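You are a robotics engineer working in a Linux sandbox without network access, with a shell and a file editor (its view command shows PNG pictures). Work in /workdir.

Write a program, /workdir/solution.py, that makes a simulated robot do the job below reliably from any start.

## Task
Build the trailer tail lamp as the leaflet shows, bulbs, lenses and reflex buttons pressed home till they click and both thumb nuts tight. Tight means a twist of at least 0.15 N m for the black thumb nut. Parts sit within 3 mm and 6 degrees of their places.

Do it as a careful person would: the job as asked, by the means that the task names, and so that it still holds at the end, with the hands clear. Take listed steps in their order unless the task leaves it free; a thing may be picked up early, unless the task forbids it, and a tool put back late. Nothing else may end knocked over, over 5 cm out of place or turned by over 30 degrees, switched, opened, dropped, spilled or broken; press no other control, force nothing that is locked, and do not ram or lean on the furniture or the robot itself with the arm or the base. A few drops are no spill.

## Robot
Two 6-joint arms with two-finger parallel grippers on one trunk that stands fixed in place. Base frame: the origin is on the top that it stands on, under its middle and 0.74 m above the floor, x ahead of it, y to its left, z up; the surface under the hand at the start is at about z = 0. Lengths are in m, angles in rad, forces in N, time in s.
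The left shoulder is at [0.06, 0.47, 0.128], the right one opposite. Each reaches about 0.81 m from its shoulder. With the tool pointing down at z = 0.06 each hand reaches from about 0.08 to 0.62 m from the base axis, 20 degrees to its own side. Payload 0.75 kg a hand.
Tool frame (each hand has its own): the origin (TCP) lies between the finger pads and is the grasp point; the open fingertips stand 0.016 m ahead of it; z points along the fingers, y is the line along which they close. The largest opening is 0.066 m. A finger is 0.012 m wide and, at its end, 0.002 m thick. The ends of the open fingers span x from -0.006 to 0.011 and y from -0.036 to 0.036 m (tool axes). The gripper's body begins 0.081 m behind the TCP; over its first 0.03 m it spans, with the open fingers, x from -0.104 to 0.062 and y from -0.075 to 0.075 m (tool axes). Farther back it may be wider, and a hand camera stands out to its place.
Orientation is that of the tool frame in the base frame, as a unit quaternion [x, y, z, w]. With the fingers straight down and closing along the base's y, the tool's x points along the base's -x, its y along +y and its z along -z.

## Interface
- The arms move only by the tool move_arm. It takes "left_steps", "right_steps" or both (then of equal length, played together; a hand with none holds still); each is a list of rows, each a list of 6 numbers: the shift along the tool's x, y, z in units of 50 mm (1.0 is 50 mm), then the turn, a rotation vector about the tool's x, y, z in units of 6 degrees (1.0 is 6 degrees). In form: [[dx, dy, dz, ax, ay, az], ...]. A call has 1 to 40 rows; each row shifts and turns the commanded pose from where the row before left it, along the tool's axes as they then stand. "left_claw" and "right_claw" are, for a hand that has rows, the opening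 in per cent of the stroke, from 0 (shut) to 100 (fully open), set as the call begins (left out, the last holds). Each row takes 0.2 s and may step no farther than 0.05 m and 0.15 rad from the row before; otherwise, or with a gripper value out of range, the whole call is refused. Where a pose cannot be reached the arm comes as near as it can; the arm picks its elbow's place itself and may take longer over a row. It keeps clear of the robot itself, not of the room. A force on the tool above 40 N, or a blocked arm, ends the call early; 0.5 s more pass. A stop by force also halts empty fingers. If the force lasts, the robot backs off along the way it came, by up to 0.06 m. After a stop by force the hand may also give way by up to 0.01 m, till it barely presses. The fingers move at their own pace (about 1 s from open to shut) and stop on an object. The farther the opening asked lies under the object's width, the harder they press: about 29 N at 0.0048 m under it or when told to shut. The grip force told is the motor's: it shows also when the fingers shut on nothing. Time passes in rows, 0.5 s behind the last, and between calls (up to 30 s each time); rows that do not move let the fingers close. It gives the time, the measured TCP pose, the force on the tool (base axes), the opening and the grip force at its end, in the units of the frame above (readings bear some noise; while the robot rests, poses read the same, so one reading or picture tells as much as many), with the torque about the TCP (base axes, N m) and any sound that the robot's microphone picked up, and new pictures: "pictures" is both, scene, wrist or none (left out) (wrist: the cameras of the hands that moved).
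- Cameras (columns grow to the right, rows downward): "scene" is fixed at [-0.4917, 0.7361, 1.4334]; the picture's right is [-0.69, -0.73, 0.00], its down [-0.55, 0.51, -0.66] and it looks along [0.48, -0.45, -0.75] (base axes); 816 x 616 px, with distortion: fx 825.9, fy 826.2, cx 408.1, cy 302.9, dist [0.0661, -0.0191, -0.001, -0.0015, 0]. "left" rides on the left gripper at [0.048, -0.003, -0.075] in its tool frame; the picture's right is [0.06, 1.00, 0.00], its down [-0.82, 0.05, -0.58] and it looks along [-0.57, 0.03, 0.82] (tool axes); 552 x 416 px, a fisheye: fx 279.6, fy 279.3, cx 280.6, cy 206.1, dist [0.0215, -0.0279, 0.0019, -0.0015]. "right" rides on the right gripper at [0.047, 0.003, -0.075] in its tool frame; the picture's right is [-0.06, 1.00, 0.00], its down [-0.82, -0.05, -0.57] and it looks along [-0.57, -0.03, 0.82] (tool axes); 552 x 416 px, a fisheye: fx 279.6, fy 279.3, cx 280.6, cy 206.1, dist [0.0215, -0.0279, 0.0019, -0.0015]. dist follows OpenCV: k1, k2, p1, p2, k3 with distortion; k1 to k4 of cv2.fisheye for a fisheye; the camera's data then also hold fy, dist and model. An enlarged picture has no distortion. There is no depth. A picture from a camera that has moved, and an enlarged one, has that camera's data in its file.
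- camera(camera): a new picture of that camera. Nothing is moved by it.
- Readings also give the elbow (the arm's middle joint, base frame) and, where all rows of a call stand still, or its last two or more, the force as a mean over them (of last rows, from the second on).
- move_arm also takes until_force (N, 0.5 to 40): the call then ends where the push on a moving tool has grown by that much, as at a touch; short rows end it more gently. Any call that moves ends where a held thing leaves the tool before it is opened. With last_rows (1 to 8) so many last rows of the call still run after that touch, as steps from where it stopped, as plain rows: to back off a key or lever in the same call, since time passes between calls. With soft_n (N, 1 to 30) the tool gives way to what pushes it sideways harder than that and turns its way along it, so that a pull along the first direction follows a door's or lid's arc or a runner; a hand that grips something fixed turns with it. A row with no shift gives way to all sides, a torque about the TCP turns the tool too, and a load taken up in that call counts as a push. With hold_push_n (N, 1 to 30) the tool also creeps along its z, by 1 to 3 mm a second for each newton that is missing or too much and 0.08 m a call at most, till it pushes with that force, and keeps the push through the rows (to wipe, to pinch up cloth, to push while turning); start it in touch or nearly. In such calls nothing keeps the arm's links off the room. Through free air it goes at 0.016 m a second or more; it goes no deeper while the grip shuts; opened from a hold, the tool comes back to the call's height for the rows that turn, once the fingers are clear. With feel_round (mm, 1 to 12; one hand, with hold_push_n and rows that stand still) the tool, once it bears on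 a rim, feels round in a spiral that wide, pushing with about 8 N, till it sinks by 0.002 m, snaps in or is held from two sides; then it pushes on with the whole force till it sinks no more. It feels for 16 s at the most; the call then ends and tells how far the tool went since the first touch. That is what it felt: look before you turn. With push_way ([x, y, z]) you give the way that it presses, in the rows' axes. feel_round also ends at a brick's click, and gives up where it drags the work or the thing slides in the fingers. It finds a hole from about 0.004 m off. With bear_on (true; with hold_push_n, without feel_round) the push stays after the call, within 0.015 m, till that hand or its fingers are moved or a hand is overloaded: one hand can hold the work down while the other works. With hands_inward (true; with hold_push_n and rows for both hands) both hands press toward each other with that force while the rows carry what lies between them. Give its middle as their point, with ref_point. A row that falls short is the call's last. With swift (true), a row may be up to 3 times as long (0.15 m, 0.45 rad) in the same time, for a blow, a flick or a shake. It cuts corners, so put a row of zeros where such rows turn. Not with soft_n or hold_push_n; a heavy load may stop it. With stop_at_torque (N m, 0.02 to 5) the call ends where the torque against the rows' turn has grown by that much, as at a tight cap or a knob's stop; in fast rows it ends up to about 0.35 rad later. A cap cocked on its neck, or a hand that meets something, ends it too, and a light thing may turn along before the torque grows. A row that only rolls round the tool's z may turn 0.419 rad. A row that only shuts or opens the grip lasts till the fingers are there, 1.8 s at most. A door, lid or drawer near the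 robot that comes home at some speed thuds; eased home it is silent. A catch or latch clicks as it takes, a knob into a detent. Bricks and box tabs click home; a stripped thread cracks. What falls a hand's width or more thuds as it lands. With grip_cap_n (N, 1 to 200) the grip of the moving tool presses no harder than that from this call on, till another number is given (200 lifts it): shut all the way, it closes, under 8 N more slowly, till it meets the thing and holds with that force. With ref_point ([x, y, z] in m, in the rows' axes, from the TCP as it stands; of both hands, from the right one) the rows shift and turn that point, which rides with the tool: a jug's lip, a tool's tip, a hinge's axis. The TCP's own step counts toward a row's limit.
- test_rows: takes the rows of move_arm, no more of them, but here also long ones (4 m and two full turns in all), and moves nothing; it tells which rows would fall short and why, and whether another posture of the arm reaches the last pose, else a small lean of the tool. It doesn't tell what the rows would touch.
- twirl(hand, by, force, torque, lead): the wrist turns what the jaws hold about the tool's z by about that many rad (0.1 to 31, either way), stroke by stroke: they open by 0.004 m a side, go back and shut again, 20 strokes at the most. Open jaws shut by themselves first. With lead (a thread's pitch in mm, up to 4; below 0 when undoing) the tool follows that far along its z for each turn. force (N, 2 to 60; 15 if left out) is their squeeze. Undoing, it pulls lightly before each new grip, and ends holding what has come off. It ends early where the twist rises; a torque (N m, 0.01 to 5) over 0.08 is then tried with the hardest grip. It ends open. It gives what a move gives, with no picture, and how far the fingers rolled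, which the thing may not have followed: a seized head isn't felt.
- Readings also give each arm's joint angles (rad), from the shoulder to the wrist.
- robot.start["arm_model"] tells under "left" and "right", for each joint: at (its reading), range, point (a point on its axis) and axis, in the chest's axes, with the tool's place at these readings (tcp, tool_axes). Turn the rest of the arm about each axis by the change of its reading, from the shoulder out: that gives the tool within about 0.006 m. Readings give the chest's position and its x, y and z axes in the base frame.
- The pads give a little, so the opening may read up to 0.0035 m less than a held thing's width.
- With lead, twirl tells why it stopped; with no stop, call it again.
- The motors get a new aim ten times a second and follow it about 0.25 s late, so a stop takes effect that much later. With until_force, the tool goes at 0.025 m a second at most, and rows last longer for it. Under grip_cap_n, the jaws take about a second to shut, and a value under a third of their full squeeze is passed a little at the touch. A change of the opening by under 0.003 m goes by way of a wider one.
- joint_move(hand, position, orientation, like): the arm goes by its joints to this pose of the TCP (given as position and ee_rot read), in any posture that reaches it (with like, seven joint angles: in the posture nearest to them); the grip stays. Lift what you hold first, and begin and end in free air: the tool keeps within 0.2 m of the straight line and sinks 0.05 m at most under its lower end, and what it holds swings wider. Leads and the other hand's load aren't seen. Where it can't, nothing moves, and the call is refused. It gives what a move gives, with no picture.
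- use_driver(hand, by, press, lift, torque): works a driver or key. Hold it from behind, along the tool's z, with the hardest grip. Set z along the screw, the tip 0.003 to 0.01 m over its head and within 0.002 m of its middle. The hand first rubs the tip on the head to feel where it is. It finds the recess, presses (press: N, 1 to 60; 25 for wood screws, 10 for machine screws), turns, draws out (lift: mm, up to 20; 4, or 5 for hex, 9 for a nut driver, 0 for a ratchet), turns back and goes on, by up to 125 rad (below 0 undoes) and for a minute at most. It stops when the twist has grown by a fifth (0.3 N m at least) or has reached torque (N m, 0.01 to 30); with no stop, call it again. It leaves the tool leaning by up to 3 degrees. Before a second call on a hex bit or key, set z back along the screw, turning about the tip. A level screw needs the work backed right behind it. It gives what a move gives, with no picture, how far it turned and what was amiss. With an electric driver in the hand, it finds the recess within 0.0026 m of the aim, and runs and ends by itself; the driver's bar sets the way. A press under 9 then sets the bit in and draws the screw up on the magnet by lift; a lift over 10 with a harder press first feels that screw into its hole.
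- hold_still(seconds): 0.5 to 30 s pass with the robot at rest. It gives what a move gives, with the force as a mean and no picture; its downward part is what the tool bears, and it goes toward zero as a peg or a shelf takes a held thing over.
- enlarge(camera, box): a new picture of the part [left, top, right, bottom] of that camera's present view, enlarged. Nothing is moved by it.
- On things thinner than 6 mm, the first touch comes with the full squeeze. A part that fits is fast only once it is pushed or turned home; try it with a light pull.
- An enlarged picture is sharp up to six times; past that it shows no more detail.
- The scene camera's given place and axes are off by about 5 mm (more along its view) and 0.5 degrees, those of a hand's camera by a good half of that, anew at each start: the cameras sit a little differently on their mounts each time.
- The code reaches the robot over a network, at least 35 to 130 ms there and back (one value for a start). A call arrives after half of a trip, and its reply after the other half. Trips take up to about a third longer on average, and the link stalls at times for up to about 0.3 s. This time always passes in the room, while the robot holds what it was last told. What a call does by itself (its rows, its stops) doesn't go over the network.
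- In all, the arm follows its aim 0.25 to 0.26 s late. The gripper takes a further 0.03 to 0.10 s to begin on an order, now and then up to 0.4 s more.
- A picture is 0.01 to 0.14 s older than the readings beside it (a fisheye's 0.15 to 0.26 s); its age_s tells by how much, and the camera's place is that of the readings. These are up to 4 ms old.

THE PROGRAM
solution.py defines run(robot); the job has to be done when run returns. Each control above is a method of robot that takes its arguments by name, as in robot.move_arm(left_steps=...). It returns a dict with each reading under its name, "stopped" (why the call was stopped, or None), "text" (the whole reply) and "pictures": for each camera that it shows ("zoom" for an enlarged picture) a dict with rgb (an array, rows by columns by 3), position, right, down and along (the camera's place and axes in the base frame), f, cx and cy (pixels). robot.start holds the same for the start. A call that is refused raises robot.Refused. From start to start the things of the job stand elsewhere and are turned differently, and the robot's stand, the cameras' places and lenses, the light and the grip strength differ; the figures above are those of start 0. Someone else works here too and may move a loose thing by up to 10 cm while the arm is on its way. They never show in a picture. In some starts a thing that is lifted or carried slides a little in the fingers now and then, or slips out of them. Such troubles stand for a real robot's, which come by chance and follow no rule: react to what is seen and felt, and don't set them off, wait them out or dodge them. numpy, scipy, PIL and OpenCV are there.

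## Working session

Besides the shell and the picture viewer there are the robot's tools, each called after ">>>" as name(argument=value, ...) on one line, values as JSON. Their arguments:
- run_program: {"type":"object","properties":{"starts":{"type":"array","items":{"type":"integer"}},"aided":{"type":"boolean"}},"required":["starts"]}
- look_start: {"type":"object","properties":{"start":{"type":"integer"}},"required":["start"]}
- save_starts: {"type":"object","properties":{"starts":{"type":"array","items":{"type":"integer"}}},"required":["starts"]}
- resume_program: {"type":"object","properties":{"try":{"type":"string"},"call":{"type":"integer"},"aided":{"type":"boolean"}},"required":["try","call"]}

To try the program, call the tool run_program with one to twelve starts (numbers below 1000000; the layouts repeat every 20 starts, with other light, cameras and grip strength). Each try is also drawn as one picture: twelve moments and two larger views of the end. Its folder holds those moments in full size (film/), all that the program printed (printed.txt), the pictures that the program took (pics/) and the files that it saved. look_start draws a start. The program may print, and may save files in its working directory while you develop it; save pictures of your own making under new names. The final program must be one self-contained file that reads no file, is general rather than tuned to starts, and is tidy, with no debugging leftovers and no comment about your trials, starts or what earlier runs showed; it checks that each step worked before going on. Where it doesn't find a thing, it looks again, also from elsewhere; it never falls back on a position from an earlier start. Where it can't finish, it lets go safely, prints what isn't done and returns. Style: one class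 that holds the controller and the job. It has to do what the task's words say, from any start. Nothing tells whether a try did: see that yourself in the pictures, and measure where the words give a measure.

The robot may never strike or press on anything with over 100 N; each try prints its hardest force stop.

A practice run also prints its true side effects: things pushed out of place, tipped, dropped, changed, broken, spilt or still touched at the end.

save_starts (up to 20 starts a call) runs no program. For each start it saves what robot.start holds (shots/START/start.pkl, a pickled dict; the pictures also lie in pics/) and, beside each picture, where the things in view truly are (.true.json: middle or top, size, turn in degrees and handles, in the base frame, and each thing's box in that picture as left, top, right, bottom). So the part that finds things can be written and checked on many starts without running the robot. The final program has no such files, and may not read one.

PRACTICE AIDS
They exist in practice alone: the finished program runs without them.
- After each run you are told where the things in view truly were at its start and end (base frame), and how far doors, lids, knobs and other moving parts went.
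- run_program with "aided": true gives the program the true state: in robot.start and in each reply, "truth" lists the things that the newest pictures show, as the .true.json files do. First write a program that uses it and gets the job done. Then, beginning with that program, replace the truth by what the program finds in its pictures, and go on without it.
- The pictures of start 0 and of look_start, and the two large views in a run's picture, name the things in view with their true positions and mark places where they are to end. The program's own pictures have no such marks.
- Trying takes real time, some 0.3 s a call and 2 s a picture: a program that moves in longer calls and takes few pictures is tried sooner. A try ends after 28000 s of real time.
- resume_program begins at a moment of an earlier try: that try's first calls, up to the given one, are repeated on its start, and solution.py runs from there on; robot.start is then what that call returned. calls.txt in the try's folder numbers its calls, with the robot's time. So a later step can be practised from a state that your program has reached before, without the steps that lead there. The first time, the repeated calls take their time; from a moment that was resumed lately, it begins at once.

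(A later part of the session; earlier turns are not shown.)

```bash
cd /workdir && cat src/50_parts.py src/60_world.py
```

```text
    # ------------------------------------------------------------------ the round parts

    @staticmethod
    def circle(radius, height, count):
        angles = (np.arange(count) + 0.5) * 2 * np.pi / count
        return np.c_[radius * np.cos(angles), radius * np.sin(angles), np.full(count, height)]

    def make_shape(self, kind):
        section = np.array([corner[:2] for corner in SECTIONS[kind]]) / 1000.0
        faces = np.roll(section, -1, axis=0) - section
        solid = np.zeros((600, 300), np.uint8)
        cv2.fillPoly(solid, [np.round(section * 1e4).astype(np.int32) + (0, 50)], 1)
        rings = [corner + share * face for corner, face in zip(section, faces)
                 for share in np.arange(0.0, 1.0, 0.006 / max(face[1], 0.006))]
        return Record(
            section=section, faces=faces, normals=self.unit(faces[:, ::-1] * (1, -1)), outlines={},
            paints=[corner[2] for corner in SECTIONS[kind]], solid=cv2.erode(solid, np.ones((5, 5))),
            middle=UP * section[:, 1].max() / 2, points=np.vstack([self.circle(*ring, 20) for ring in rings]))

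    def trace(self, shape, eye):
        """The outline and the painted faces of a shape that show from an eye in its xz plane."""
        def shown(points):
            way = points[:, None] + np.arange(0.001, 0.05, 0.001)[:, None] * self.unit(eye - points)[:, None]
            rows = np.clip(way[..., 2] * 1e4 + 50, 0, 599).astype(int)
            columns = np.clip(np.hypot(way[..., 0], way[..., 1]) * 1e4, 0, 299).astype(int)
            return ~shape.solid[rows, columns].any(axis=1)

        def facing(face, ring):
            out = self.unit(ring * (1, 1, 0)) * shape.normals[face, 0] + UP * shape.normals[face, 1]
            return (out * self.unit(eye - ring)).sum(axis=1)

        lines, spots, paints = [], [], []
        for k, (corner, face) in enumerate(zip(shape.section, shape.faces)):
            if corner[0] > 0:
                ring = self.circle(*corner, 2 * int(6 + 800 * corner[0]))
                before, after = facing(k - 1, ring) > 0, facing(k, ring) > 0
                drawn = (before ^ after) | (before & (shape.paints[k] != shape.paints[k - 1]))
                lines.append(np.hstack([ring, self.unit(np.cross(UP, ring))])[drawn])
            if face[1] > 0.002:
                slope = shape.normals[k, 1] / shape.normals[k, 0]
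                cosine = (corner[0] - slope * (eye[2] - corner[1])) / eye[0]
                for sine in np.sqrt(max(1 - cosine ** 2, 0.0)) * np.array([1, -1]) * (abs(cosine) < 0.97):
                    if sine:
                        ends = np.array([corner, corner + face]) @ [[cosine, sine, 0], [0, 0, 1]]
                        points = np.linspace(*ends, int(face[1] / 0.0025) + 3)[1:-1]
                        lines.append(np.hstack(np.broadcast_arrays(points, self.unit(ends[1] - ends[0]))))
            for share in (0.35, 0.65):
                radius, height = corner + share * face
                ring = self.circle(radius, height, int(3e5 * radius * np.linalg.norm(face)) + 1)
                spots.append(ring[facing(k, ring) > 0.35])
                paints += [shape.paints[k]] * len(spots[-1])
        lines, spots = np.vstack(lines), np.vstack(spots)
        lines, clear = lines[shown(lines[:, :3])], shown(spots)
        return Record(points=lines[:, :3], tangents=lines[:, 3:], spots=spots[clear], paints=np.array(paints)[clear])

    def outline_of(self, kind, pose, eye):
        """What shows of a thing from a place, in the work frame."""
        shape = self.shapes[kind]
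        if kind not in SECTIONS:
            points, tangents, contrasts = shape.outline((eye - pose[:3, 3]) @ pose[:3, :3])
            return Record(points=self.apply(pose, points), tangents=tangents @ pose[:3, :3].T, contrasts=contrasts)
        x, y, z = (eye - pose[:3, 3]) @ pose[:3, :3] - shape.middle
        key = min(max(round(np.arctan2(np.hypot(x, y), z) / 0.035), 1), 89), round(np.log(x * x + y * y + z * z) * 2)
        if key not in shape.outlines:
            way = np.array([np.sin(0.035 * key[0]), 0.0, np.cos(0.035 * key[0])])
            shape.outlines[key] = self.trace(shape, shape.middle + np.exp(key[1] / 4) * way)
        traced, rotation = shape.outlines[key], (pose[:3, :3] @ self.turn(np.arctan2(y, x) * UP)).T
        return Record(points=traced.points @ rotation + pose[:3, 3], tangents=traced.tangents @ rotation,
                      spots=traced.spots @ rotation + pose[:3, 3], paints=traced.paints, contrasts=None)

    def middle_of(self, thing):
        return self.apply(thing.pose, self.shapes[thing.kind].middle)

    @staticmethod
    def tints(colours):
        """How far each colour is red, orange, white and black, from 0 to 1."""
        red, green, blue = np.moveaxis(colours + 6.0, -1, 0)

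        def over(value, low, high):
            return np.clip((value - low) / (high - low), 0.0, 1.0)
        spread = np.maximum(np.abs(red - blue), np.abs(red - green)) / green
        redness = over(red / green, 1.35, 1.7)
        yellowness = over((green - blue) / (np.abs(red - blue) + 1.0), 0.15, 0.3)
        return {"red": redness * (1 - yellowness),
                "orange": over(red / blue, 2.0, 2.6) * over(red / green, 1.2, 1.35) * yellowness,
                "white": over(green, 105, 135) * over(spread, 0.26, 0.16) * over(green / red, 1.17, 1.1),
                "black": over(green, 85, 65) * over(spread, 0.33, 0.2) * over(green / red, 1.3, 1.2)}

    @staticmethod
    def prior(shifts, turns, axes=np.eye(3)):
        """The inverse covariance of a pose that is unsure by so much along and about these axes."""
        both = np.kron(np.eye(2), axes)
        return both @ np.diag(np.r_[shifts, turns] ** -2.0) @ both.T

    def fit(self, thing, views, widths, prior):
        """Moves a part till its outline lies on the edges in these views, and scores it.

        The widths (m) say how far to look in each round. The prior is the inverse covariance of the
        shift of its middle and of its turn. Each view may slip a little against the others.
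        """
        shape, first = self.shapes[thing.kind], None
        count = 6 + 2 * len(views)
        stiffness, moved = np.eye(count) / (0.0005 if len(views) > 1 else 1e-6) ** 2, np.zeros(count)
        stiffness[:6, :6] = prior
        for width in widths:
            middle, rows = self.middle_of(thing), []
            for number, view in enumerate(views):
                eye, slip = view.camera[:3, 3], moved[6 + 2 * number:8 + 2 * number]
                sideways = np.linalg.svd((middle - eye)[None])[2][1:] if first is None else first[number].sideways
                scale = view.focus[0] / np.linalg.norm(middle - eye)
                outline = self.outline_of(thing.kind, self.shifted(thing.pose, slip @ sideways), eye)
                reach = max(width * scale, 2.0)
                profiles = self.profiles(view, outline.points, outline.tangents, reach)
                valid = self.sample(view.free, profiles.lines) > 0.99
                response = self.response(profiles, outline.contrasts)
                slopes = np.zeros((len(valid), count))
                slopes[:, :6] = self.pixel_slopes(view, outline.points, profiles, middle)
                slopes[:, 6 + 2 * number:8 + 2 * number] = slopes[:, :3] @ sideways.T
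                rows.append(Record(peaks=self.peaks(profiles, response, valid), slopes=slopes, reach=reach,
                                   seen=valid[:, valid.shape[1] // 2], sideways=sideways, outline=outline,
                                   across=profiles.across))
            first, step = first or rows, np.zeros(count)
            for narrowing in (0.6, 0.4, 0.3):
                normal, pull = stiffness.copy(), -stiffness @ moved
                for row in rows:
                    edges, row.beliefs = self.match(*row.peaks, row.slopes @ step, narrowing * row.reach)
                    weights = row.beliefs * row.seen / (1.5 * narrowing * row.reach) ** 2
                    normal += row.slopes.T @ (weights[:, None] * row.slopes)
                    pull += row.slopes.T @ (weights * edges)
                step = np.linalg.solve(normal, pull)
            moved += step
            rotation = self.turn(step[3:6]) @ thing.pose[:3, :3]
            thing.pose = self.pose(rotation, middle + step[:3] - rotation @ shape.middle)
        thing.edges = np.mean([self.edge_share(row, step) for row in rows])
        thing.paint = self.paint_share(thing, views, [row.outline for row in rows]) if thing.kind in SECTIONS else 1.0
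        thing.score = thing.edges * min(1.0, 0.3 + thing.paint)
        return thing

    @staticmethod
    def edge_share(row, step):
        """The share of an outline that lies on edges, counting every direction of it alike."""
        offsets, strengths = row.peaks
        close = np.exp(-0.5 * ((offsets - (row.slopes @ step)[:, None]) / (0.4 * row.reach)) ** 2)
        found = (close * strengths ** 2 / (strengths ** 2 + 5.0 ** 2)).max(axis=1)
        angles = np.arctan2(*row.across.T)
        weights = row.seen * np.cos(angles - np.arange(8)[:, None] * np.pi / 8) ** 12
        shares = (weights @ found + 0.5 * found @ row.seen / max(row.seen.sum(), 1)) / (weights.sum(axis=1) + 0.5)
        return np.sort(shares)[:5].mean() * min(1.0, row.seen.mean() / 0.4)

    def paint_share(self, thing, views, outlines):
        """The share of a part's faces that has the right colour; a mirror has none of its own."""
        shares = []
        for view, outline in zip(views, outlines):
            pixels = self.project(view, outline.spots)[:, None]
            tints, free = self.tints(self.sample(view.image, pixels)[:, 0]), self.sample(view.free, pixels)[:, 0] > 0.99
            if thing.kind == "bowl":
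                shares += list(1 - sum(tints.values())[free & (outline.paints != "rim")] / 2)
                continue
            for paint, colour in (("tint", thing.colour), ("black", "black")):
                shares += list(tints[colour][free & (outline.paints == paint)])
        return np.mean(shares) if shares else 0.0

    def edge_fields(self, view, point):
        """The edges round a point, by their direction, in a square picture of a pixel for each mm."""
        way = point - view.camera[:3, 3]
        axes = np.linalg.svd(way[None])[2][1:]
        steps = (np.arange(240) - 119.0) * 0.0005
        pixels = self.project(view, point + steps[:, None, None] * axes[0] + steps[:, None] * axes[1])
        scale = view.focus[0] / np.linalg.norm(way) / 2000
        image = cv2.GaussianBlur(view.image, (0, 0), 0.4 * scale) if scale > 1.5 else view.image
        tones = 25 * np.sqrt(self.sample(image, pixels) + 16)
        free = cv2.erode((self.sample(view.free, pixels) > 0.99).astype(np.float32), np.ones((5, 5)))
        down, right = (cv2.Sobel(tones, -1, k, 1 - k) / 8 for k in (0, 1))
        twice = ((down + 1j * right) ** 2).sum(axis=2) / min(scale, 1.0)
        strength = np.abs(twice) / (np.abs(twice) + 14.0) * free
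        fields = np.stack([strength * (0.5 + 0.5 * np.cos(np.angle(twice) - k * np.pi / 4)) ** 2
                           for k in range(8)], axis=2).astype(np.float32)
        fields = cv2.GaussianBlur(cv2.dilate(fields, np.ones((3, 3))), (0, 0), 1.5)[1::2, 1::2]
        fields += 0.3 * (1 - free[1::2, 1::2, None])
        return Record(fields=fields, axes=axes * 1000, eye=view.camera[:3, 3], way=way)

    def guesses(self, kind, point, patches, spread, levels, count):
        """The poses of a part near a point whose outlines meet the most edges, the upright one first."""
        shape, steps = self.shapes[kind], np.arange(-spread, spread + 0.001, 0.002)
        shifts = np.array(list(itertools.product(steps, steps, levels)))
        offsets = [np.round(shifts @ patch.axes.T).astype(int) @ (960, 8) for patch in patches]
        found = []
        for tilt in np.radians(np.arange(0, 181, 15)):
            for bearing in np.linspace(0, 2 * np.pi, int(24 * np.sin(tilt)) + 1, endpoint=False):
                rotation = self.turn(tilt * np.array([np.cos(bearing), np.sin(bearing), 0.0]))
                middle = np.r_[point[:2], -((shape.points - shape.middle) @ rotation[2]).min()]
                pose, scores = self.pose(rotation, middle - rotation @ shape.middle), 0.0
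                for patch, offset in zip(patches, offsets):
                    outline = self.outline_of(kind, self.shifted(pose, np.mean(levels) * UP), patch.eye)
                    rays = outline.points - patch.eye
                    flat = (rays * (patch.way @ patch.way / (rays @ patch.way))[:, None]
                            - np.mean(levels) * UP) @ patch.axes.T
                    across = (outline.tangents @ patch.axes.T) @ (1j, -1)
                    cells = (np.round(flat).astype(int) + 59) @ (960, 8)
                    cells += np.round(np.angle(across) * 8 / np.pi).astype(int) % 8
                    scores = scores + patch.fields.take(cells[:, None] + offset, mode="clip").mean(axis=0)
                found.append((scores.max() + 9 * (tilt == 0), self.shifted(pose, shifts[scores.argmax()])))
        return [pose for _, pose in sorted(found, key=lambda guess: -guess[0])[:count]]

    def identify(self, point, views, sorts, spread, count):
        """The best fit near a point among parts of these sorts, each a (kind, colour)."""
        ground = self.height(self.relief([]), point + np.vstack([self.circle(r, 0.0, 12) for r in (0.008, 0.022)]))
        levels = np.arange(ground.min(), min(ground.max(), 0.05) + 0.001, 0.0045)
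        levels = levels if len(levels) else np.zeros(1)
        point = np.r_[point[:2], levels.mean() + 0.014]
        patches = [self.edge_fields(view, point) for view in views]
        prior, fits = self.prior((0.008, 0.008, 0.003), [0.25] * 3), []
        for kind, colour in sorts:
            for pose in self.guesses(kind, point, patches, spread, levels, count):
                thing = Record(kind=kind, colour=colour, pose=pose, slot=None)
                fits.append(self.fit(thing, views, (0.003, 0.002, 0.0014, 0.001, 0.0007, 0.0007), prior))
        return max(fits, key=lambda thing: thing.score)

    # ------------------------------------------------------------------ maps of the table

    @staticmethod
    def block(x0, x1, y0, y1, top, foot=0.0):
        return np.array(list(itertools.product((x0, x1), (y0, y1), (foot, top))))

    def drum(self, x, y, radius, top, foot=0.0):
        return np.vstack([self.circle(radius, z, 20) for z in (foot, top)]) + (x, y, 0.0)

    def solids(self, thing):
        """A thing as a few clouds of points, each standing for its convex hull."""
        if thing.kind == "housing":
            clouds = [self.block(x0, x1, -half, half, top) for x0, x1, half, top in (APRON, BLOCK)]
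            clouds += [self.drum(*place, *size) for place in SOCKETS.values()
                       for size in ((0.021, 0.039), (0.0103, 0.048))]
            clouds += [self.drum(*place, 0.003, 0.055) for place in STUDS.values()]
            clouds += [self.drum(*place, 0.0101, 0.024) for place in SEATS.values()]
        elif thing.kind == "bezel":
            clouds = [self.drum(0.0, y, 0.030, 0.004) for y in (-0.072, 0.0, 0.072)]
            clouds += [self.block(-0.0125, 0.0125, y, y + 0.038, 0.004) for y in np.arange(-0.133, 0.1, 0.038)]
        else:
            clouds = [self.shapes[thing.kind].points]
        return [self.apply(thing.pose, cloud) for cloud in clouds]

    def relief(self, things, board=BOARD[3]):
        """A map of the heights of the table with its fixtures and these things."""
        clouds = [self.drum(*cup, 0.021) for cup in CUPS]
        clouds += [self.block(-0.147, -0.103, y - 0.005, y + 0.005, 0.021) for y in (-0.036, 0.036)]
        clouds += [self.drum(*self.stand(self.arms[0])[:2, 3], 0.05, 0.3)]
        clouds += [self.drum(*self.shoulder(arm)[:2] - (0.06, 0.0), 0.11, 0.15) for arm in self.arms]
        clouds += [cloud for thing in [self.housing] + things for cloud in self.solids(thing)]
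        layers = [(board, self.block(BOARD[0], BOARD[1], -BOARD[2], BOARD[2], 0.0))]
        for cloud in clouds:
            levels = np.arange(cloud[:, 2].max(), cloud[:, 2].min(), -0.006)[:9]
            layers += [(level, cloud[cloud[:, 2] > level - 0.0061]) for level in levels]
        relief = np.zeros(CELLS, np.float32)
        for level, cloud in sorted(layers, key=lambda layer: layer[0]):
            hull = cv2.convexHull(np.round((cloud[:, :2] - CORNER) / CELL).astype(np.int32)[:, ::-1].copy())
            cv2.fillConvexPoly(relief, hull, float(level))
        x, y, _ = np.moveaxis(self.apply(np.linalg.inv(self.leaflet.pose), self.grid(0.0)), -1, 0)
        return np.maximum(relief, np.clip(x / LEAFLET[2], 0.0, 0.27) * (np.abs(y) < LEAFLET[1] + 0.004), dtype="f")

    @staticmethod
    def grid(height):
        x, y = (corner + CELL * np.arange(count) for corner, count in zip(CORNER, CELLS))
        return np.stack(np.broadcast_arrays(x[:, None], y, height), -1)

    @staticmethod
    def height(relief, points):
        cells = np.clip(np.round((points[..., :2] - CORNER) / CELL).astype(int), 0, np.subtract(CELLS, 1))
        return relief[cells[..., 0], cells[..., 1]]

    @staticmethod
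    def widened(relief, margin):
        size = 2 * round(margin / CELL) + 1
        return cv2.dilate(relief, cv2.getStructuringElement(cv2.MORPH_ELLIPSE, (size, size)))

    def clutter(self, things):
        """A map of the heights of all that is known to show edges: things, lettering, the board's rim."""
        board = (self.height(self.relief([]), self.grid(0.0)) > 0.005).astype(np.float32)
        plain = self.relief(things, 0.0)
        rim = (self.widened(board, 0.002) + self.widened(-board, 0.002)) * 0.011
        x, y, _ = np.moveaxis(self.grid(0.0), -1, 0)
        lettering = 0.011 * (x > -0.188) * (x < -0.168) * (np.abs(y) < 0.05)
        return self.widened(np.maximum(np.maximum(plain, rim), lettering, dtype="f"), 0.002)

    def chart(self, views, clutter):
        """Maps of how red, orange, white, black and rich in edges the table is, beside the clutter."""
        level, sums, total = 0.022, 0.0, 1e-9
        grid = self.grid(level)
        for view in views:
            eye, hidden = view.camera[:3, 3], np.zeros(CELLS, bool)
            for z in np.r_[0.002:0.06:0.004, 0.06:eye[2] - 0.02:0.012]:
                scale = (eye[2] - z) / (eye[2] - level)
                shift = (eye[:2] - CORNER) / CELL * (1 - scale)
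                warp = np.array([(scale, 0.0, shift[1]), (0.0, scale, shift[0])])
                hidden |= cv2.warpAffine(clutter, warp, CELLS[::-1], flags=cv2.WARP_INVERSE_MAP) > z
            tones = 25 * np.sqrt(view.image + 16)
            slope = np.sqrt(sum(cv2.Sobel(tones, -1, k, 1 - k) ** 2 for k in (0, 1)).sum(axis=2)) / 8
            layers = np.dstack(list(self.tints(view.image).values()) + [np.clip(slope / 6 - 0.7, 0, 1)])
            pixels = self.project(view, grid)
            free = self.sample(cv2.erode(view.free, np.ones((5, 5))), pixels) > 0.99
            weight = free * ((eye[2] - level) / np.linalg.norm(grid - eye, axis=2)) ** 8 * np.where(hidden, 0.0, 1.0)
            sums = sums + weight[..., None] * self.sample(cv2.GaussianBlur(layers, (0, 0), 0.8), pixels)
            total = total + weight + 0.2 * free * hidden * ((eye[2] - level) / np.linalg.norm(grid - eye, axis=2)) ** 8
        maps = (sums / (total[..., None] + 0.005)).astype(np.float32)
        return dict(zip(("red", "orange", "white", "black", "edges"), np.moveaxis(maps, -1, 0)))

    def best_views(self, views, point, count):
        """The views that show the surroundings of a point best."""
        def worth(view):
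            ring = np.vstack([self.circle(0.02, z, 8) for z in (-0.01, 0.015)]) + point
            way = view.camera[:3, 3] - point
            return self.sample(view.free, self.project(view, ring)[None]).mean() ** 3 * way[2] / (way @ way) ** 1.5
        ranked = sorted(views, key=worth, reverse=True)
        return [view for view in ranked[:count] if worth(view) >= 0.2 * worth(ranked[0])]

    def find_parts(self, views, clutter):
        """Adds the round parts that these views plainly show, and returns the doubtful places."""
        maps, leads, doubtful = self.chart(views, clutter), [], []
        for name, plan in maps.items():
            plan = maps[name] = cv2.GaussianBlur(plan, (0, 0), 4.5 if name == "edges" else 3.0)
            tops = (plan == self.widened(plan, 0.016)) & (plan > (0.35 if name == "edges" else 0.2))
            tops &= self.within_reach(self.grid(0.0))
            leads += zip(plan[tops] + (name != "edges"), self.grid(0.02)[tops])
        for _, point in sorted(leads, key=lambda lead: -lead[0])[:40]:
            if any(self.covers(thing, point) for thing in self.things) or any(
                    np.linalg.norm(point - other) < 0.008 for other, _ in doubtful):
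                continue
            near = point + np.vstack([self.circle(radius, 0.0, 8) for radius in (0.005, 0.018)])
            likely = [(kind, colour) for kind, colour in SORTS
                      if colour is None or self.height(maps[colour], near).max() > 0.04]
            thing = self.identify(point, self.best_views(views, point, 3), likely, 0.014, 4)
            if thing.score < 0.5:
                doubtful.append((point, thing))
            elif not any(self.covers(other, self.middle_of(thing)) for other in self.things):
                self.things.append(thing)
        return sorted((thing for _, thing in doubtful), key=lambda thing: -thing.score)

    def within_reach(self, points):
        """Whether these points lie on the part of the table that the arms can work on."""
        x, y, _ = np.moveaxis(self.apply(np.linalg.inv(self.stand(self.arms[0])), points), -1, 0)
        distance = np.hypot(x - 0.06, np.abs(y) - 0.47)
        return (x > 0.06) & (np.abs(y) < 0.58) & (points[..., 0] < 0.32) & (distance > 0.15) & (distance < 0.68)

    def covers(self, thing, point):
        return thing.kind in SECTIONS and (np.linalg.norm((point - self.middle_of(thing))[:2])
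                                           < self.shapes[thing.kind].section[:, 0].max() + 0.009)

    def find_bezel(self, views):
        """The bezel, wherever these views show it, or None."""
        clutter = self.clutter([thing for thing in self.things if thing.slot and thing.kind == "lens"])
        edges, best = self.chart(views, clutter)["edges"], (0.0, None)
        points = self.bezel_outline(UP)[0]
        for yaw in np.radians(np.arange(-90, 90, 3)):
            rotation, template = self.turn(yaw * UP), np.zeros((141, 141), np.float32)
            template[tuple((np.round(points @ rotation.T / CELL).astype(int)[:, :2] + 70).T)] = 1.0
            scores = cv2.filter2D(edges, -1, template - cv2.GaussianBlur(template, (0, 0), 3.0))
            _, score, _, (column, row) = cv2.minMaxLoc(scores)
            if score > best[0]:
                best = score, self.pose(rotation, self.grid(0.0)[row, column])
        if best[1] is None:
            return None
        views = self.best_views(views, best[1][:3, 3], 4)
        prior = self.prior([0.01] * 3, [0.1] * 3)
        fits = [self.fit(Record(kind="bezel", colour=None, slot=None, pose=self.shifted(best[1], z * UP)),
                         views, (0.006, 0.004, 0.003, 0.002, 0.001, 0.001), prior) for z in (0.009, 0.021, 0.037)]
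        thing = max(fits, key=lambda fit: fit.score)
        return thing if thing.score > 0.5 else None
```

```bash
cd /workdir && cat src/65_plan.py src/70_job.py
```

```text
    # ------------------------------------------------------------------ planning

    @staticmethod
    def hand_points(gap):
        """Points on the hand in the tool frame, and the room that each wants below it."""
        fingers = np.array(FINGER[::-1], float)
        points = []
        for z in (16, 12, 7, 1, -6, -14, -22, -31, -40, -50, -62):
            x0, x1, y0, y1 = (np.interp(z, fingers[:, 0], column) for column in fingers.T[1:])
            points += itertools.product(np.linspace(x0, x1, 3), np.outer((1, -1), (y0 + 500 * gap, y1 + 500 * gap)).flat, [z])
        for x0, x1, half, z0, z1 in BODY:
            points += itertools.product((x0, x1), np.linspace(-half, half, half // 8 + 2), (z0, z1))
            points += itertools.product([(x0 + x1) / 2], np.linspace(-half, half, half // 8 + 2), [z1])
        points = np.array(points) / 1000.0
        return points, 0.0005 + 0.07 * (0.016 - points[:, 2])

    def is_clear(self, tool, relief, room):
        points = self.apply(tool, self.hand_points(OPEN)[0])
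        return (points[:, 2] - room > self.height(relief, points)).all()

    def gap_for(self, kind):
        return min(STEPS[kind].width + (0.009 if kind == "bulb" else 0.012), OPEN)

    def grips(self, kind):
        """Tool poses in a part's frame: a row for each slant and depth, a column for each bearing."""
        bearings = np.radians((90, 270) if kind == "bezel" else np.arange(0, 360, 10))
        spins = np.array([self.pose(self.turn(bearing * UP)) for bearing in bearings])
        slants, depths = np.array(list(itertools.product(np.radians(np.arange(-180, 180, 5)), (0.011, 0.0135)))).T
        rows = np.array([self.downward(STEPS[kind].hold * UP, 0.0, slant) @ self.pose(place=(-0.002, 0.0, -depth))
                         for slant, depth in zip(slants, depths)])
        return spins @ rows[:, None], (slants / 0.7) ** 2 + 4.0 * (depths > 0.012)

    def obstacles(self, things):
        """The relief widened by three margins, each with the cost of coming within it."""
        relief = self.relief(things)
        return [(self.widened(relief, margin), cost) for margin, cost in ((0.002, np.inf), (0.004, 3.0), (0.008, 1.0))]

    def options(self, arm, kind, tools, obstacles, steepest=1.0):
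        """For each row of tool poses: the cost of the best one, and that pose."""
        lean = np.arccos(np.clip(-tools[..., 2, 2], -1.0, 1.0))
        costs = np.full(lean.shape, np.inf)
        some = (lean < steepest) & (np.abs(tools[..., 2, 1]) < 0.5)
        wrist = tools[some][:, :3, 3] - 0.2 * tools[some][:, :3, 2] - self.shoulder(arm)
        stretch = np.linalg.norm(wrist + max(0.03, STEPS[kind].entry - STEPS[kind].home + 0.01) * UP, axis=1)
        radius = np.hypot(wrist[:, 0], wrist[:, 1])
        heading, roll = self.bearing(tools[some], self.shoulder(arm))
        slope = np.arcsin(self.unit(wrist)[:, 2]) - np.arccos(np.minimum(np.linalg.norm(wrist, axis=1) / 0.606, 1.0))
        forearm = np.c_[np.cos(slope) * np.cos(heading), np.cos(slope) * np.sin(heading), np.sin(slope)]
        pitch = np.arccos(np.clip((forearm * tools[some][:, :3, 2]).sum(axis=1), -1.0, 1.0))
        cost = ((lean[some] / (0.45 * steepest)) ** 2 + (tools[some][:, 2, 1] / 0.2) ** 2 + (roll / 1.3) ** 2
                + (np.maximum(stretch - 0.56, 0.0) / 0.016) ** 2 + (np.maximum(0.3 - radius, 0.0) / 0.05) ** 2)
        cost[(stretch > 0.592) | (radius < 0.14) | (np.abs(roll) > 2.6) | (pitch < 0.5) | (pitch > 1.85)] = np.inf
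        costs[some] = cost
        some = np.isfinite(costs)
        points, room = self.hand_points(self.gap_for(kind))
        points = points @ tools[some][:, :3, :3].transpose(0, 2, 1) + tools[some][:, None, :3, 3]
        costs[some] += np.max([np.where((points[..., 2] - room < self.height(relief, points)).any(axis=1), cost, 0.0)
                               for relief, cost in obstacles], axis=0)
        return costs.min(axis=1), tools[np.arange(len(tools)), costs.argmin(axis=1)]

    def best_move(self, kind, start, end, before, after, steepest=1.0):
        """The cheapest way for one arm to take a part from one pose to another."""
        grips, slanting = self.grips(kind)
        best = Record(cost=np.inf)
        for arm in self.arms:
            putting, puts = self.options(arm, kind, end @ grips, after, steepest)
            rows = np.isfinite(putting)
            picking, picks = self.options(arm, kind, start @ grips[rows], before)
            costs = picking + (putting + slanting)[rows]
            for row in np.argsort(costs)[:6]:
                if costs[row] < best.cost and all(self.solve(arm, tool) is not None for tool in (picks[row], puts[rows][row])):
                    best = Record(cost=costs[row], arm=arm, pick=picks[row], put=puts[rows][row], end=end, slot=None)
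        return best

    def seat(self, slot):
        """The pose in which a part is home in its slot, a (kind, name)."""
        step = STEPS[slot[0]]
        return self.housing.pose @ self.pose(place=(*step.places[slot[1]], step.home))

    def others(self, thing, slot=None):
        """All things but this one and those that its slot holds already."""
        return [other for other in self.things if other is not thing and not (
            slot and other.slot and STEPS[other.kind].places[other.slot[1]] == STEPS[slot[0]].places[slot[1]])]

    def direct_move(self, thing, slot):
        move = self.best_move(thing.kind, thing.pose, self.seat(slot), self.obstacles(self.others(thing)),
                              self.obstacles(self.others(thing, slot)), 0.42)
        move.thing, move.slot = thing, slot
        return move

    def free_spots(self, thing):
        """Places on the table that are level and clear enough to set a part down on."""
        relief, radius = self.relief(self.others(thing)), self.shapes[thing.kind].section[:, 0].max()
        level = (self.widened(relief, radius + 0.016) + self.widened(-relief, radius + 0.016) < 0.001) & (relief < 0.012)
        spots = self.grid(relief)
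        x, y, _ = np.moveaxis(spots - self.stand(self.arms[0])[:3, 3], -1, 0)
        good = level & (x > 0.13) & (np.hypot(x, y) > 0.16) & (np.abs(y) < 0.4) & (spots[..., 0] < BOARD[1])
        chosen = []
        for spot in spots[::4, ::4][good[::4, ::4]]:
            if not chosen or np.linalg.norm(np.array(chosen) - spot, axis=1).min() > 0.028:
                chosen.append(spot)
        return chosen

    def resting_poses(self, thing, upright):
        """Poses in which a part can be set down: on its foot, or else on its side."""
        if upright:
            return [self.pose(place=spot) for spot in self.free_spots(thing)]
        shape, poses = self.shapes[thing.kind], []
        for spot, bearing in itertools.product(self.free_spots(thing)[::4], np.radians(np.arange(0, 360, 45))):
            rotation = self.turn(bearing * UP) @ self.turn((0.0, np.pi / 2, 0.0))
            poses.append(self.pose(rotation, spot + shape.section[:, 0].max() * UP - rotation @ shape.middle))
        return poses

    def relay_move(self, thing, slot):
        """A move to a place on the table from which the part is better taken to its slot."""
        kind, obstacles = thing.kind, self.obstacles(self.others(thing))
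        grips, slanting = self.grips(kind)
        fitting = self.obstacles(self.others(thing, slot))
        picking = [self.options(arm, kind, thing.pose @ grips, obstacles)[0] + slanting for arm in self.arms]
        seating = [self.options(arm, kind, self.seat(slot) @ grips, fitting, 0.42)[0] + slanting for arm in self.arms]
        halfway = [np.where(np.abs(np.arccos(-grips[:, 0, 2, 2]) - 0.75) < 0.1, slanting, np.inf)] * 2

        def cheapest(costs, pose):
            best = np.inf
            for arm, cost in zip(self.arms, costs):
                rows = np.argsort(cost)[:10]
                rows = rows[np.isfinite(cost[rows])]
                if len(rows):
                    best = min(best, (self.options(arm, kind, pose @ grips[rows], obstacles)[0] + cost[rows]).min())
            return best

        for upright in (True, False):
            ranked = []
            for pose in self.resting_poses(thing, upright):
                there = cheapest(picking, pose)
                if np.isfinite(there):
                    onward = cheapest(seating if upright else halfway, pose)
                    if upright and thing.pose[2, 2] < 0.98:
                        onward = min(onward, 20.0 + 10.0 * np.linalg.norm(pose[:2, 3]))
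                    ranked.append((there + onward + 3.0 * np.linalg.norm(pose[:2, 3]), pose))
            for cost, pose in sorted(ranked, key=lambda entry: entry[0])[:5]:
                move = self.best_move(kind, thing.pose, pose, obstacles, obstacles)
                if np.isfinite(cost + move.cost):
                    move.cost, move.thing = cost + 5.0, thing
                    return move
        return Record(cost=np.inf)

    def plan(self, thing, slot):
        """The next move for a part: straight to its slot, or to the table for a better grip."""
        move = self.direct_move(thing, slot)
        if move.cost > 10.0 and thing.kind != "bezel":
            move = min(move, self.relay_move(thing, slot), key=lambda move: move.cost)
        return move if np.isfinite(move.cost) else None

    # ------------------------------------------------------------------ getting to know the work

    def find_housing(self, arm):
        """Ties the arm to the work frame by a first good picture of the housing."""
        places = [(0.27, 0.03), (0.35, 0.05), (0.2, 0.1), (0.27, 0.2), (0.42, 0.15)]
        places = [(x, y * self.side(arm), 0.21) for x, y in places]
        if self.other(arm).sightings:
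            places.insert(0, self.apply(np.linalg.inv(self.stand(self.other(arm))), (0.0, 0.0, 0.19)))
        self.park(self.other(arm))
        for place in places:
            arm.base = np.eye(4)
            self.calibrate(arm)
            self.swing(arm, [self.reachable(arm, self.downward(place, 0.0), 0.575)], OPEN)
            view = self.look(arm)
            score, housing = self.spot_housing(view)
            if score > 0.25:
                arm.base = np.linalg.inv(housing)
                view.camera = arm.base @ view.camera
                self.calibrate(arm)
                if self.sight_housing(view):
                    return view
        raise RuntimeError("the housing is not to be seen")

    def tour(self, arm, shift=(0.0, 0.0, 0.0)):
        """Yields whole pictures of the arm's half of the table."""
        side = self.side(arm)
        for x, y, z, yaw in SURVEY:
            tool = self.downward(np.add((x, y * side, z), shift), np.radians(yaw) * side)
            if self.travel(arm, self.reachable(arm, tool, 0.575), OPEN):
                yield self.look(arm)

    def get_bearings(self):
        """Calibrates each arm against the housing while it surveys the table, and takes stock."""
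        views = []
        for arm in self.arms:
            self.sync(arm)
        for arm in self.arms:
            views.append(self.find_housing(arm))
            sighted = False
            for view in self.tour(arm):
                self.sight_housing(view)
                views.append(view)
                if not sighted and abs(view.camera[1, 3]) > 0.15:
                    sighted = self.sight_fingers(self.look(arm, self.apply(self.tool_at(arm), 0.005 * UP), 0.043))
        for view in views:
            view.camera = self.tool_at(view.arm, view.q) @ self.mount_of(view.arm)
        self.fit(self.leaflet, views, (0.015, 0.01, 0.005, 0.003, 0.002), self.prior((0.01, 0.01, 0.001), (1e-4, 1e-4, 0.04)))
        self.take_stock(views)

    def missing(self):
        """The sorts of which fewer are known than the lamp needs."""
        known = [(thing.kind, thing.colour) for thing in self.things]
        return [sort for sort, count in {**SORTS, ("bezel", None): 1}.items() if known.count(sort) < count]

    def take_stock(self, views, thorough=False):
        """Adds what these views show; while a part is missing, doubtful places get a closer look."""
        if ("bezel", None) in self.missing():
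            self.things += filter(None, [self.find_bezel(views)])
        clutter = self.relief(self.things, 0.0) if thorough else self.clutter(self.things)
        for guess in self.find_parts(views, clutter)[:8 if thorough else 4]:
            sorts, point = [sort for sort in self.missing() if sort in SORTS], self.middle_of(guess)
            if sorts and not any(self.covers(thing, point) for thing in self.things):
                thing = self.inspect(self.nearest_arm(point), point, sorts, 0.014)
                if thing and not any(self.covers(other, self.middle_of(thing)) for other in self.things):
                    self.things.append(thing)

    def nearest_arm(self, point):
        return min(self.arms, key=lambda arm: np.linalg.norm(point - self.shoulder(arm)))

    def outlooks(self, arm, point, back, turns):
        """For each turn from the arm's heading that is clear: a pose from which to look at a point."""
        way, relief, found = point - self.shoulder(arm), self.widened(self.relief(self.things), 0.02), {}
        for turn in turns:
            yaw = np.arctan2(way[1], way[0]) + turn
            place = (point[0] - back * np.cos(yaw), point[1] - back * np.sin(yaw), TRAVEL)
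            tool = self.reachable(arm, self.downward(place, yaw), 0.575)
            if self.is_clear(tool, relief, 0.02) and self.solve(arm, tool) is not None:
                found[turn] = tool
        return found

    def views_of(self, arm, point, radius):
        """Two pictures of a point from different sides; enlarged ones if a radius is given."""
        tools = self.outlooks(arm, point, 0.06, (-1.4, -0.7, 0.0, 0.7, 1.4))
        turns = min(itertools.combinations(tools, 2), default=tools,
                    key=lambda pair: 3 * abs(pair[1] - pair[0] - 1.4) + abs(sum(pair)))
        views = []
        for turn in turns:
            self.travel(arm, tools[turn], OPEN)
            views.append(self.look(arm, point, radius) if radius else self.look(arm))
        return views

    def inspect(self, arm, point, sorts, spread):
        """The part of one of these sorts that a close look shows near a point, or None."""
        views = self.views_of(arm, point, 0.045)
        thing = self.identify(point, views, sorts, spread, 8) if views else None
        return thing if thing and thing.score > 0.58 else None

    def measure(self, arm, thing):
        """Measures a loose part anew from close by. Tells whether it is still there."""
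        if thing.kind == "bezel":
            views = self.views_of(arm, thing.pose[:3, 3], None)
            self.fit(thing, views, (0.004, 0.002, 0.001, 0.001), self.prior([0.004] * 3, [0.03] * 3))
            return thing.score > 0.5
        found = self.inspect(arm, self.middle_of(thing), [(thing.kind, thing.colour)], 0.012)
        if found:
            thing.pose = found.pose
        return bool(found)

    def forget(self, thing):
        """Strikes a thing that is no longer where it was from the list."""
        self.things = [other for other in self.things if other is not thing]
        self.whereabouts[thing.kind, thing.colour] = self.middle_of(thing)

    def search(self):
        """Looks for missing parts: round the places where they were last, then all over the table."""
        for sort in self.missing():
            if sort in self.missing() and sort in self.whereabouts:
                point, views = self.whereabouts.pop(sort) * (1, 1, 0), []
                arm = self.nearest_arm(point)
                for back, turns in ((0.09, (-1.2, 0.0, 1.2)), (0.0, (0.6, -0.6)), (-0.06, (0.0,))):
                    for tool in self.outlooks(arm, point, back, turns).values():
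                        self.travel(arm, self.shifted(tool, 0.025 * UP), OPEN)
                        views.append(self.look(arm))
                if views:
                    self.take_stock(views)
        for thorough, shift in ((False, (-0.03, 0.0, 0.01)), (True, (0.0, 0.03, 0.015)), (True, (-0.05, -0.03, 0.02))):
            if self.missing():
                self.take_stock([view for arm in self.arms for view in self.tour(arm, shift)], thorough)

    def sight_lamp(self, arm, tool):
        """Measures where the housing stands, from a little behind a pose over it; it is loose."""
        back = self.unit(tool[:3, 0] * (1, 1, 0))
        for behind, height in ((0.04, TRAVEL), (0.08, TRAVEL + 0.03), (0.0, TRAVEL + 0.07)):
            self.travel(arm, self.shifted(tool, behind * back + (height - tool[2, 3]) * UP))
            self.check_hold(arm)
            view = self.look(arm)
            first = self.housing.pose if height == TRAVEL else self.spot_housing(view)[1]
            self.blank_out(view, self.things if height == TRAVEL else filter(None, [arm.held]))
            level = self.pose(self.turn(np.arctan2(first[1, 0], first[0, 0]) * UP), first[:3, 3] * (1, 1, 0))
            reaches = (0.012, 0.008) * (height > TRAVEL) + (0.005, 0.003, 0.002, 0.001, 0.001)
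            housing = self.fit(Record(kind="housing", pose=level), [view], reaches,
                               self.prior((0.005, 0.005, 0.0005), (0.001, 0.001, 0.04)))
            if housing.score > 0.5:
                for thing in self.things:
                    if thing.slot:
                        thing.pose = housing.pose @ np.linalg.inv(self.housing.pose) @ thing.pose
                self.housing = housing
                return
        raise RuntimeError("the housing is not to be seen")
```

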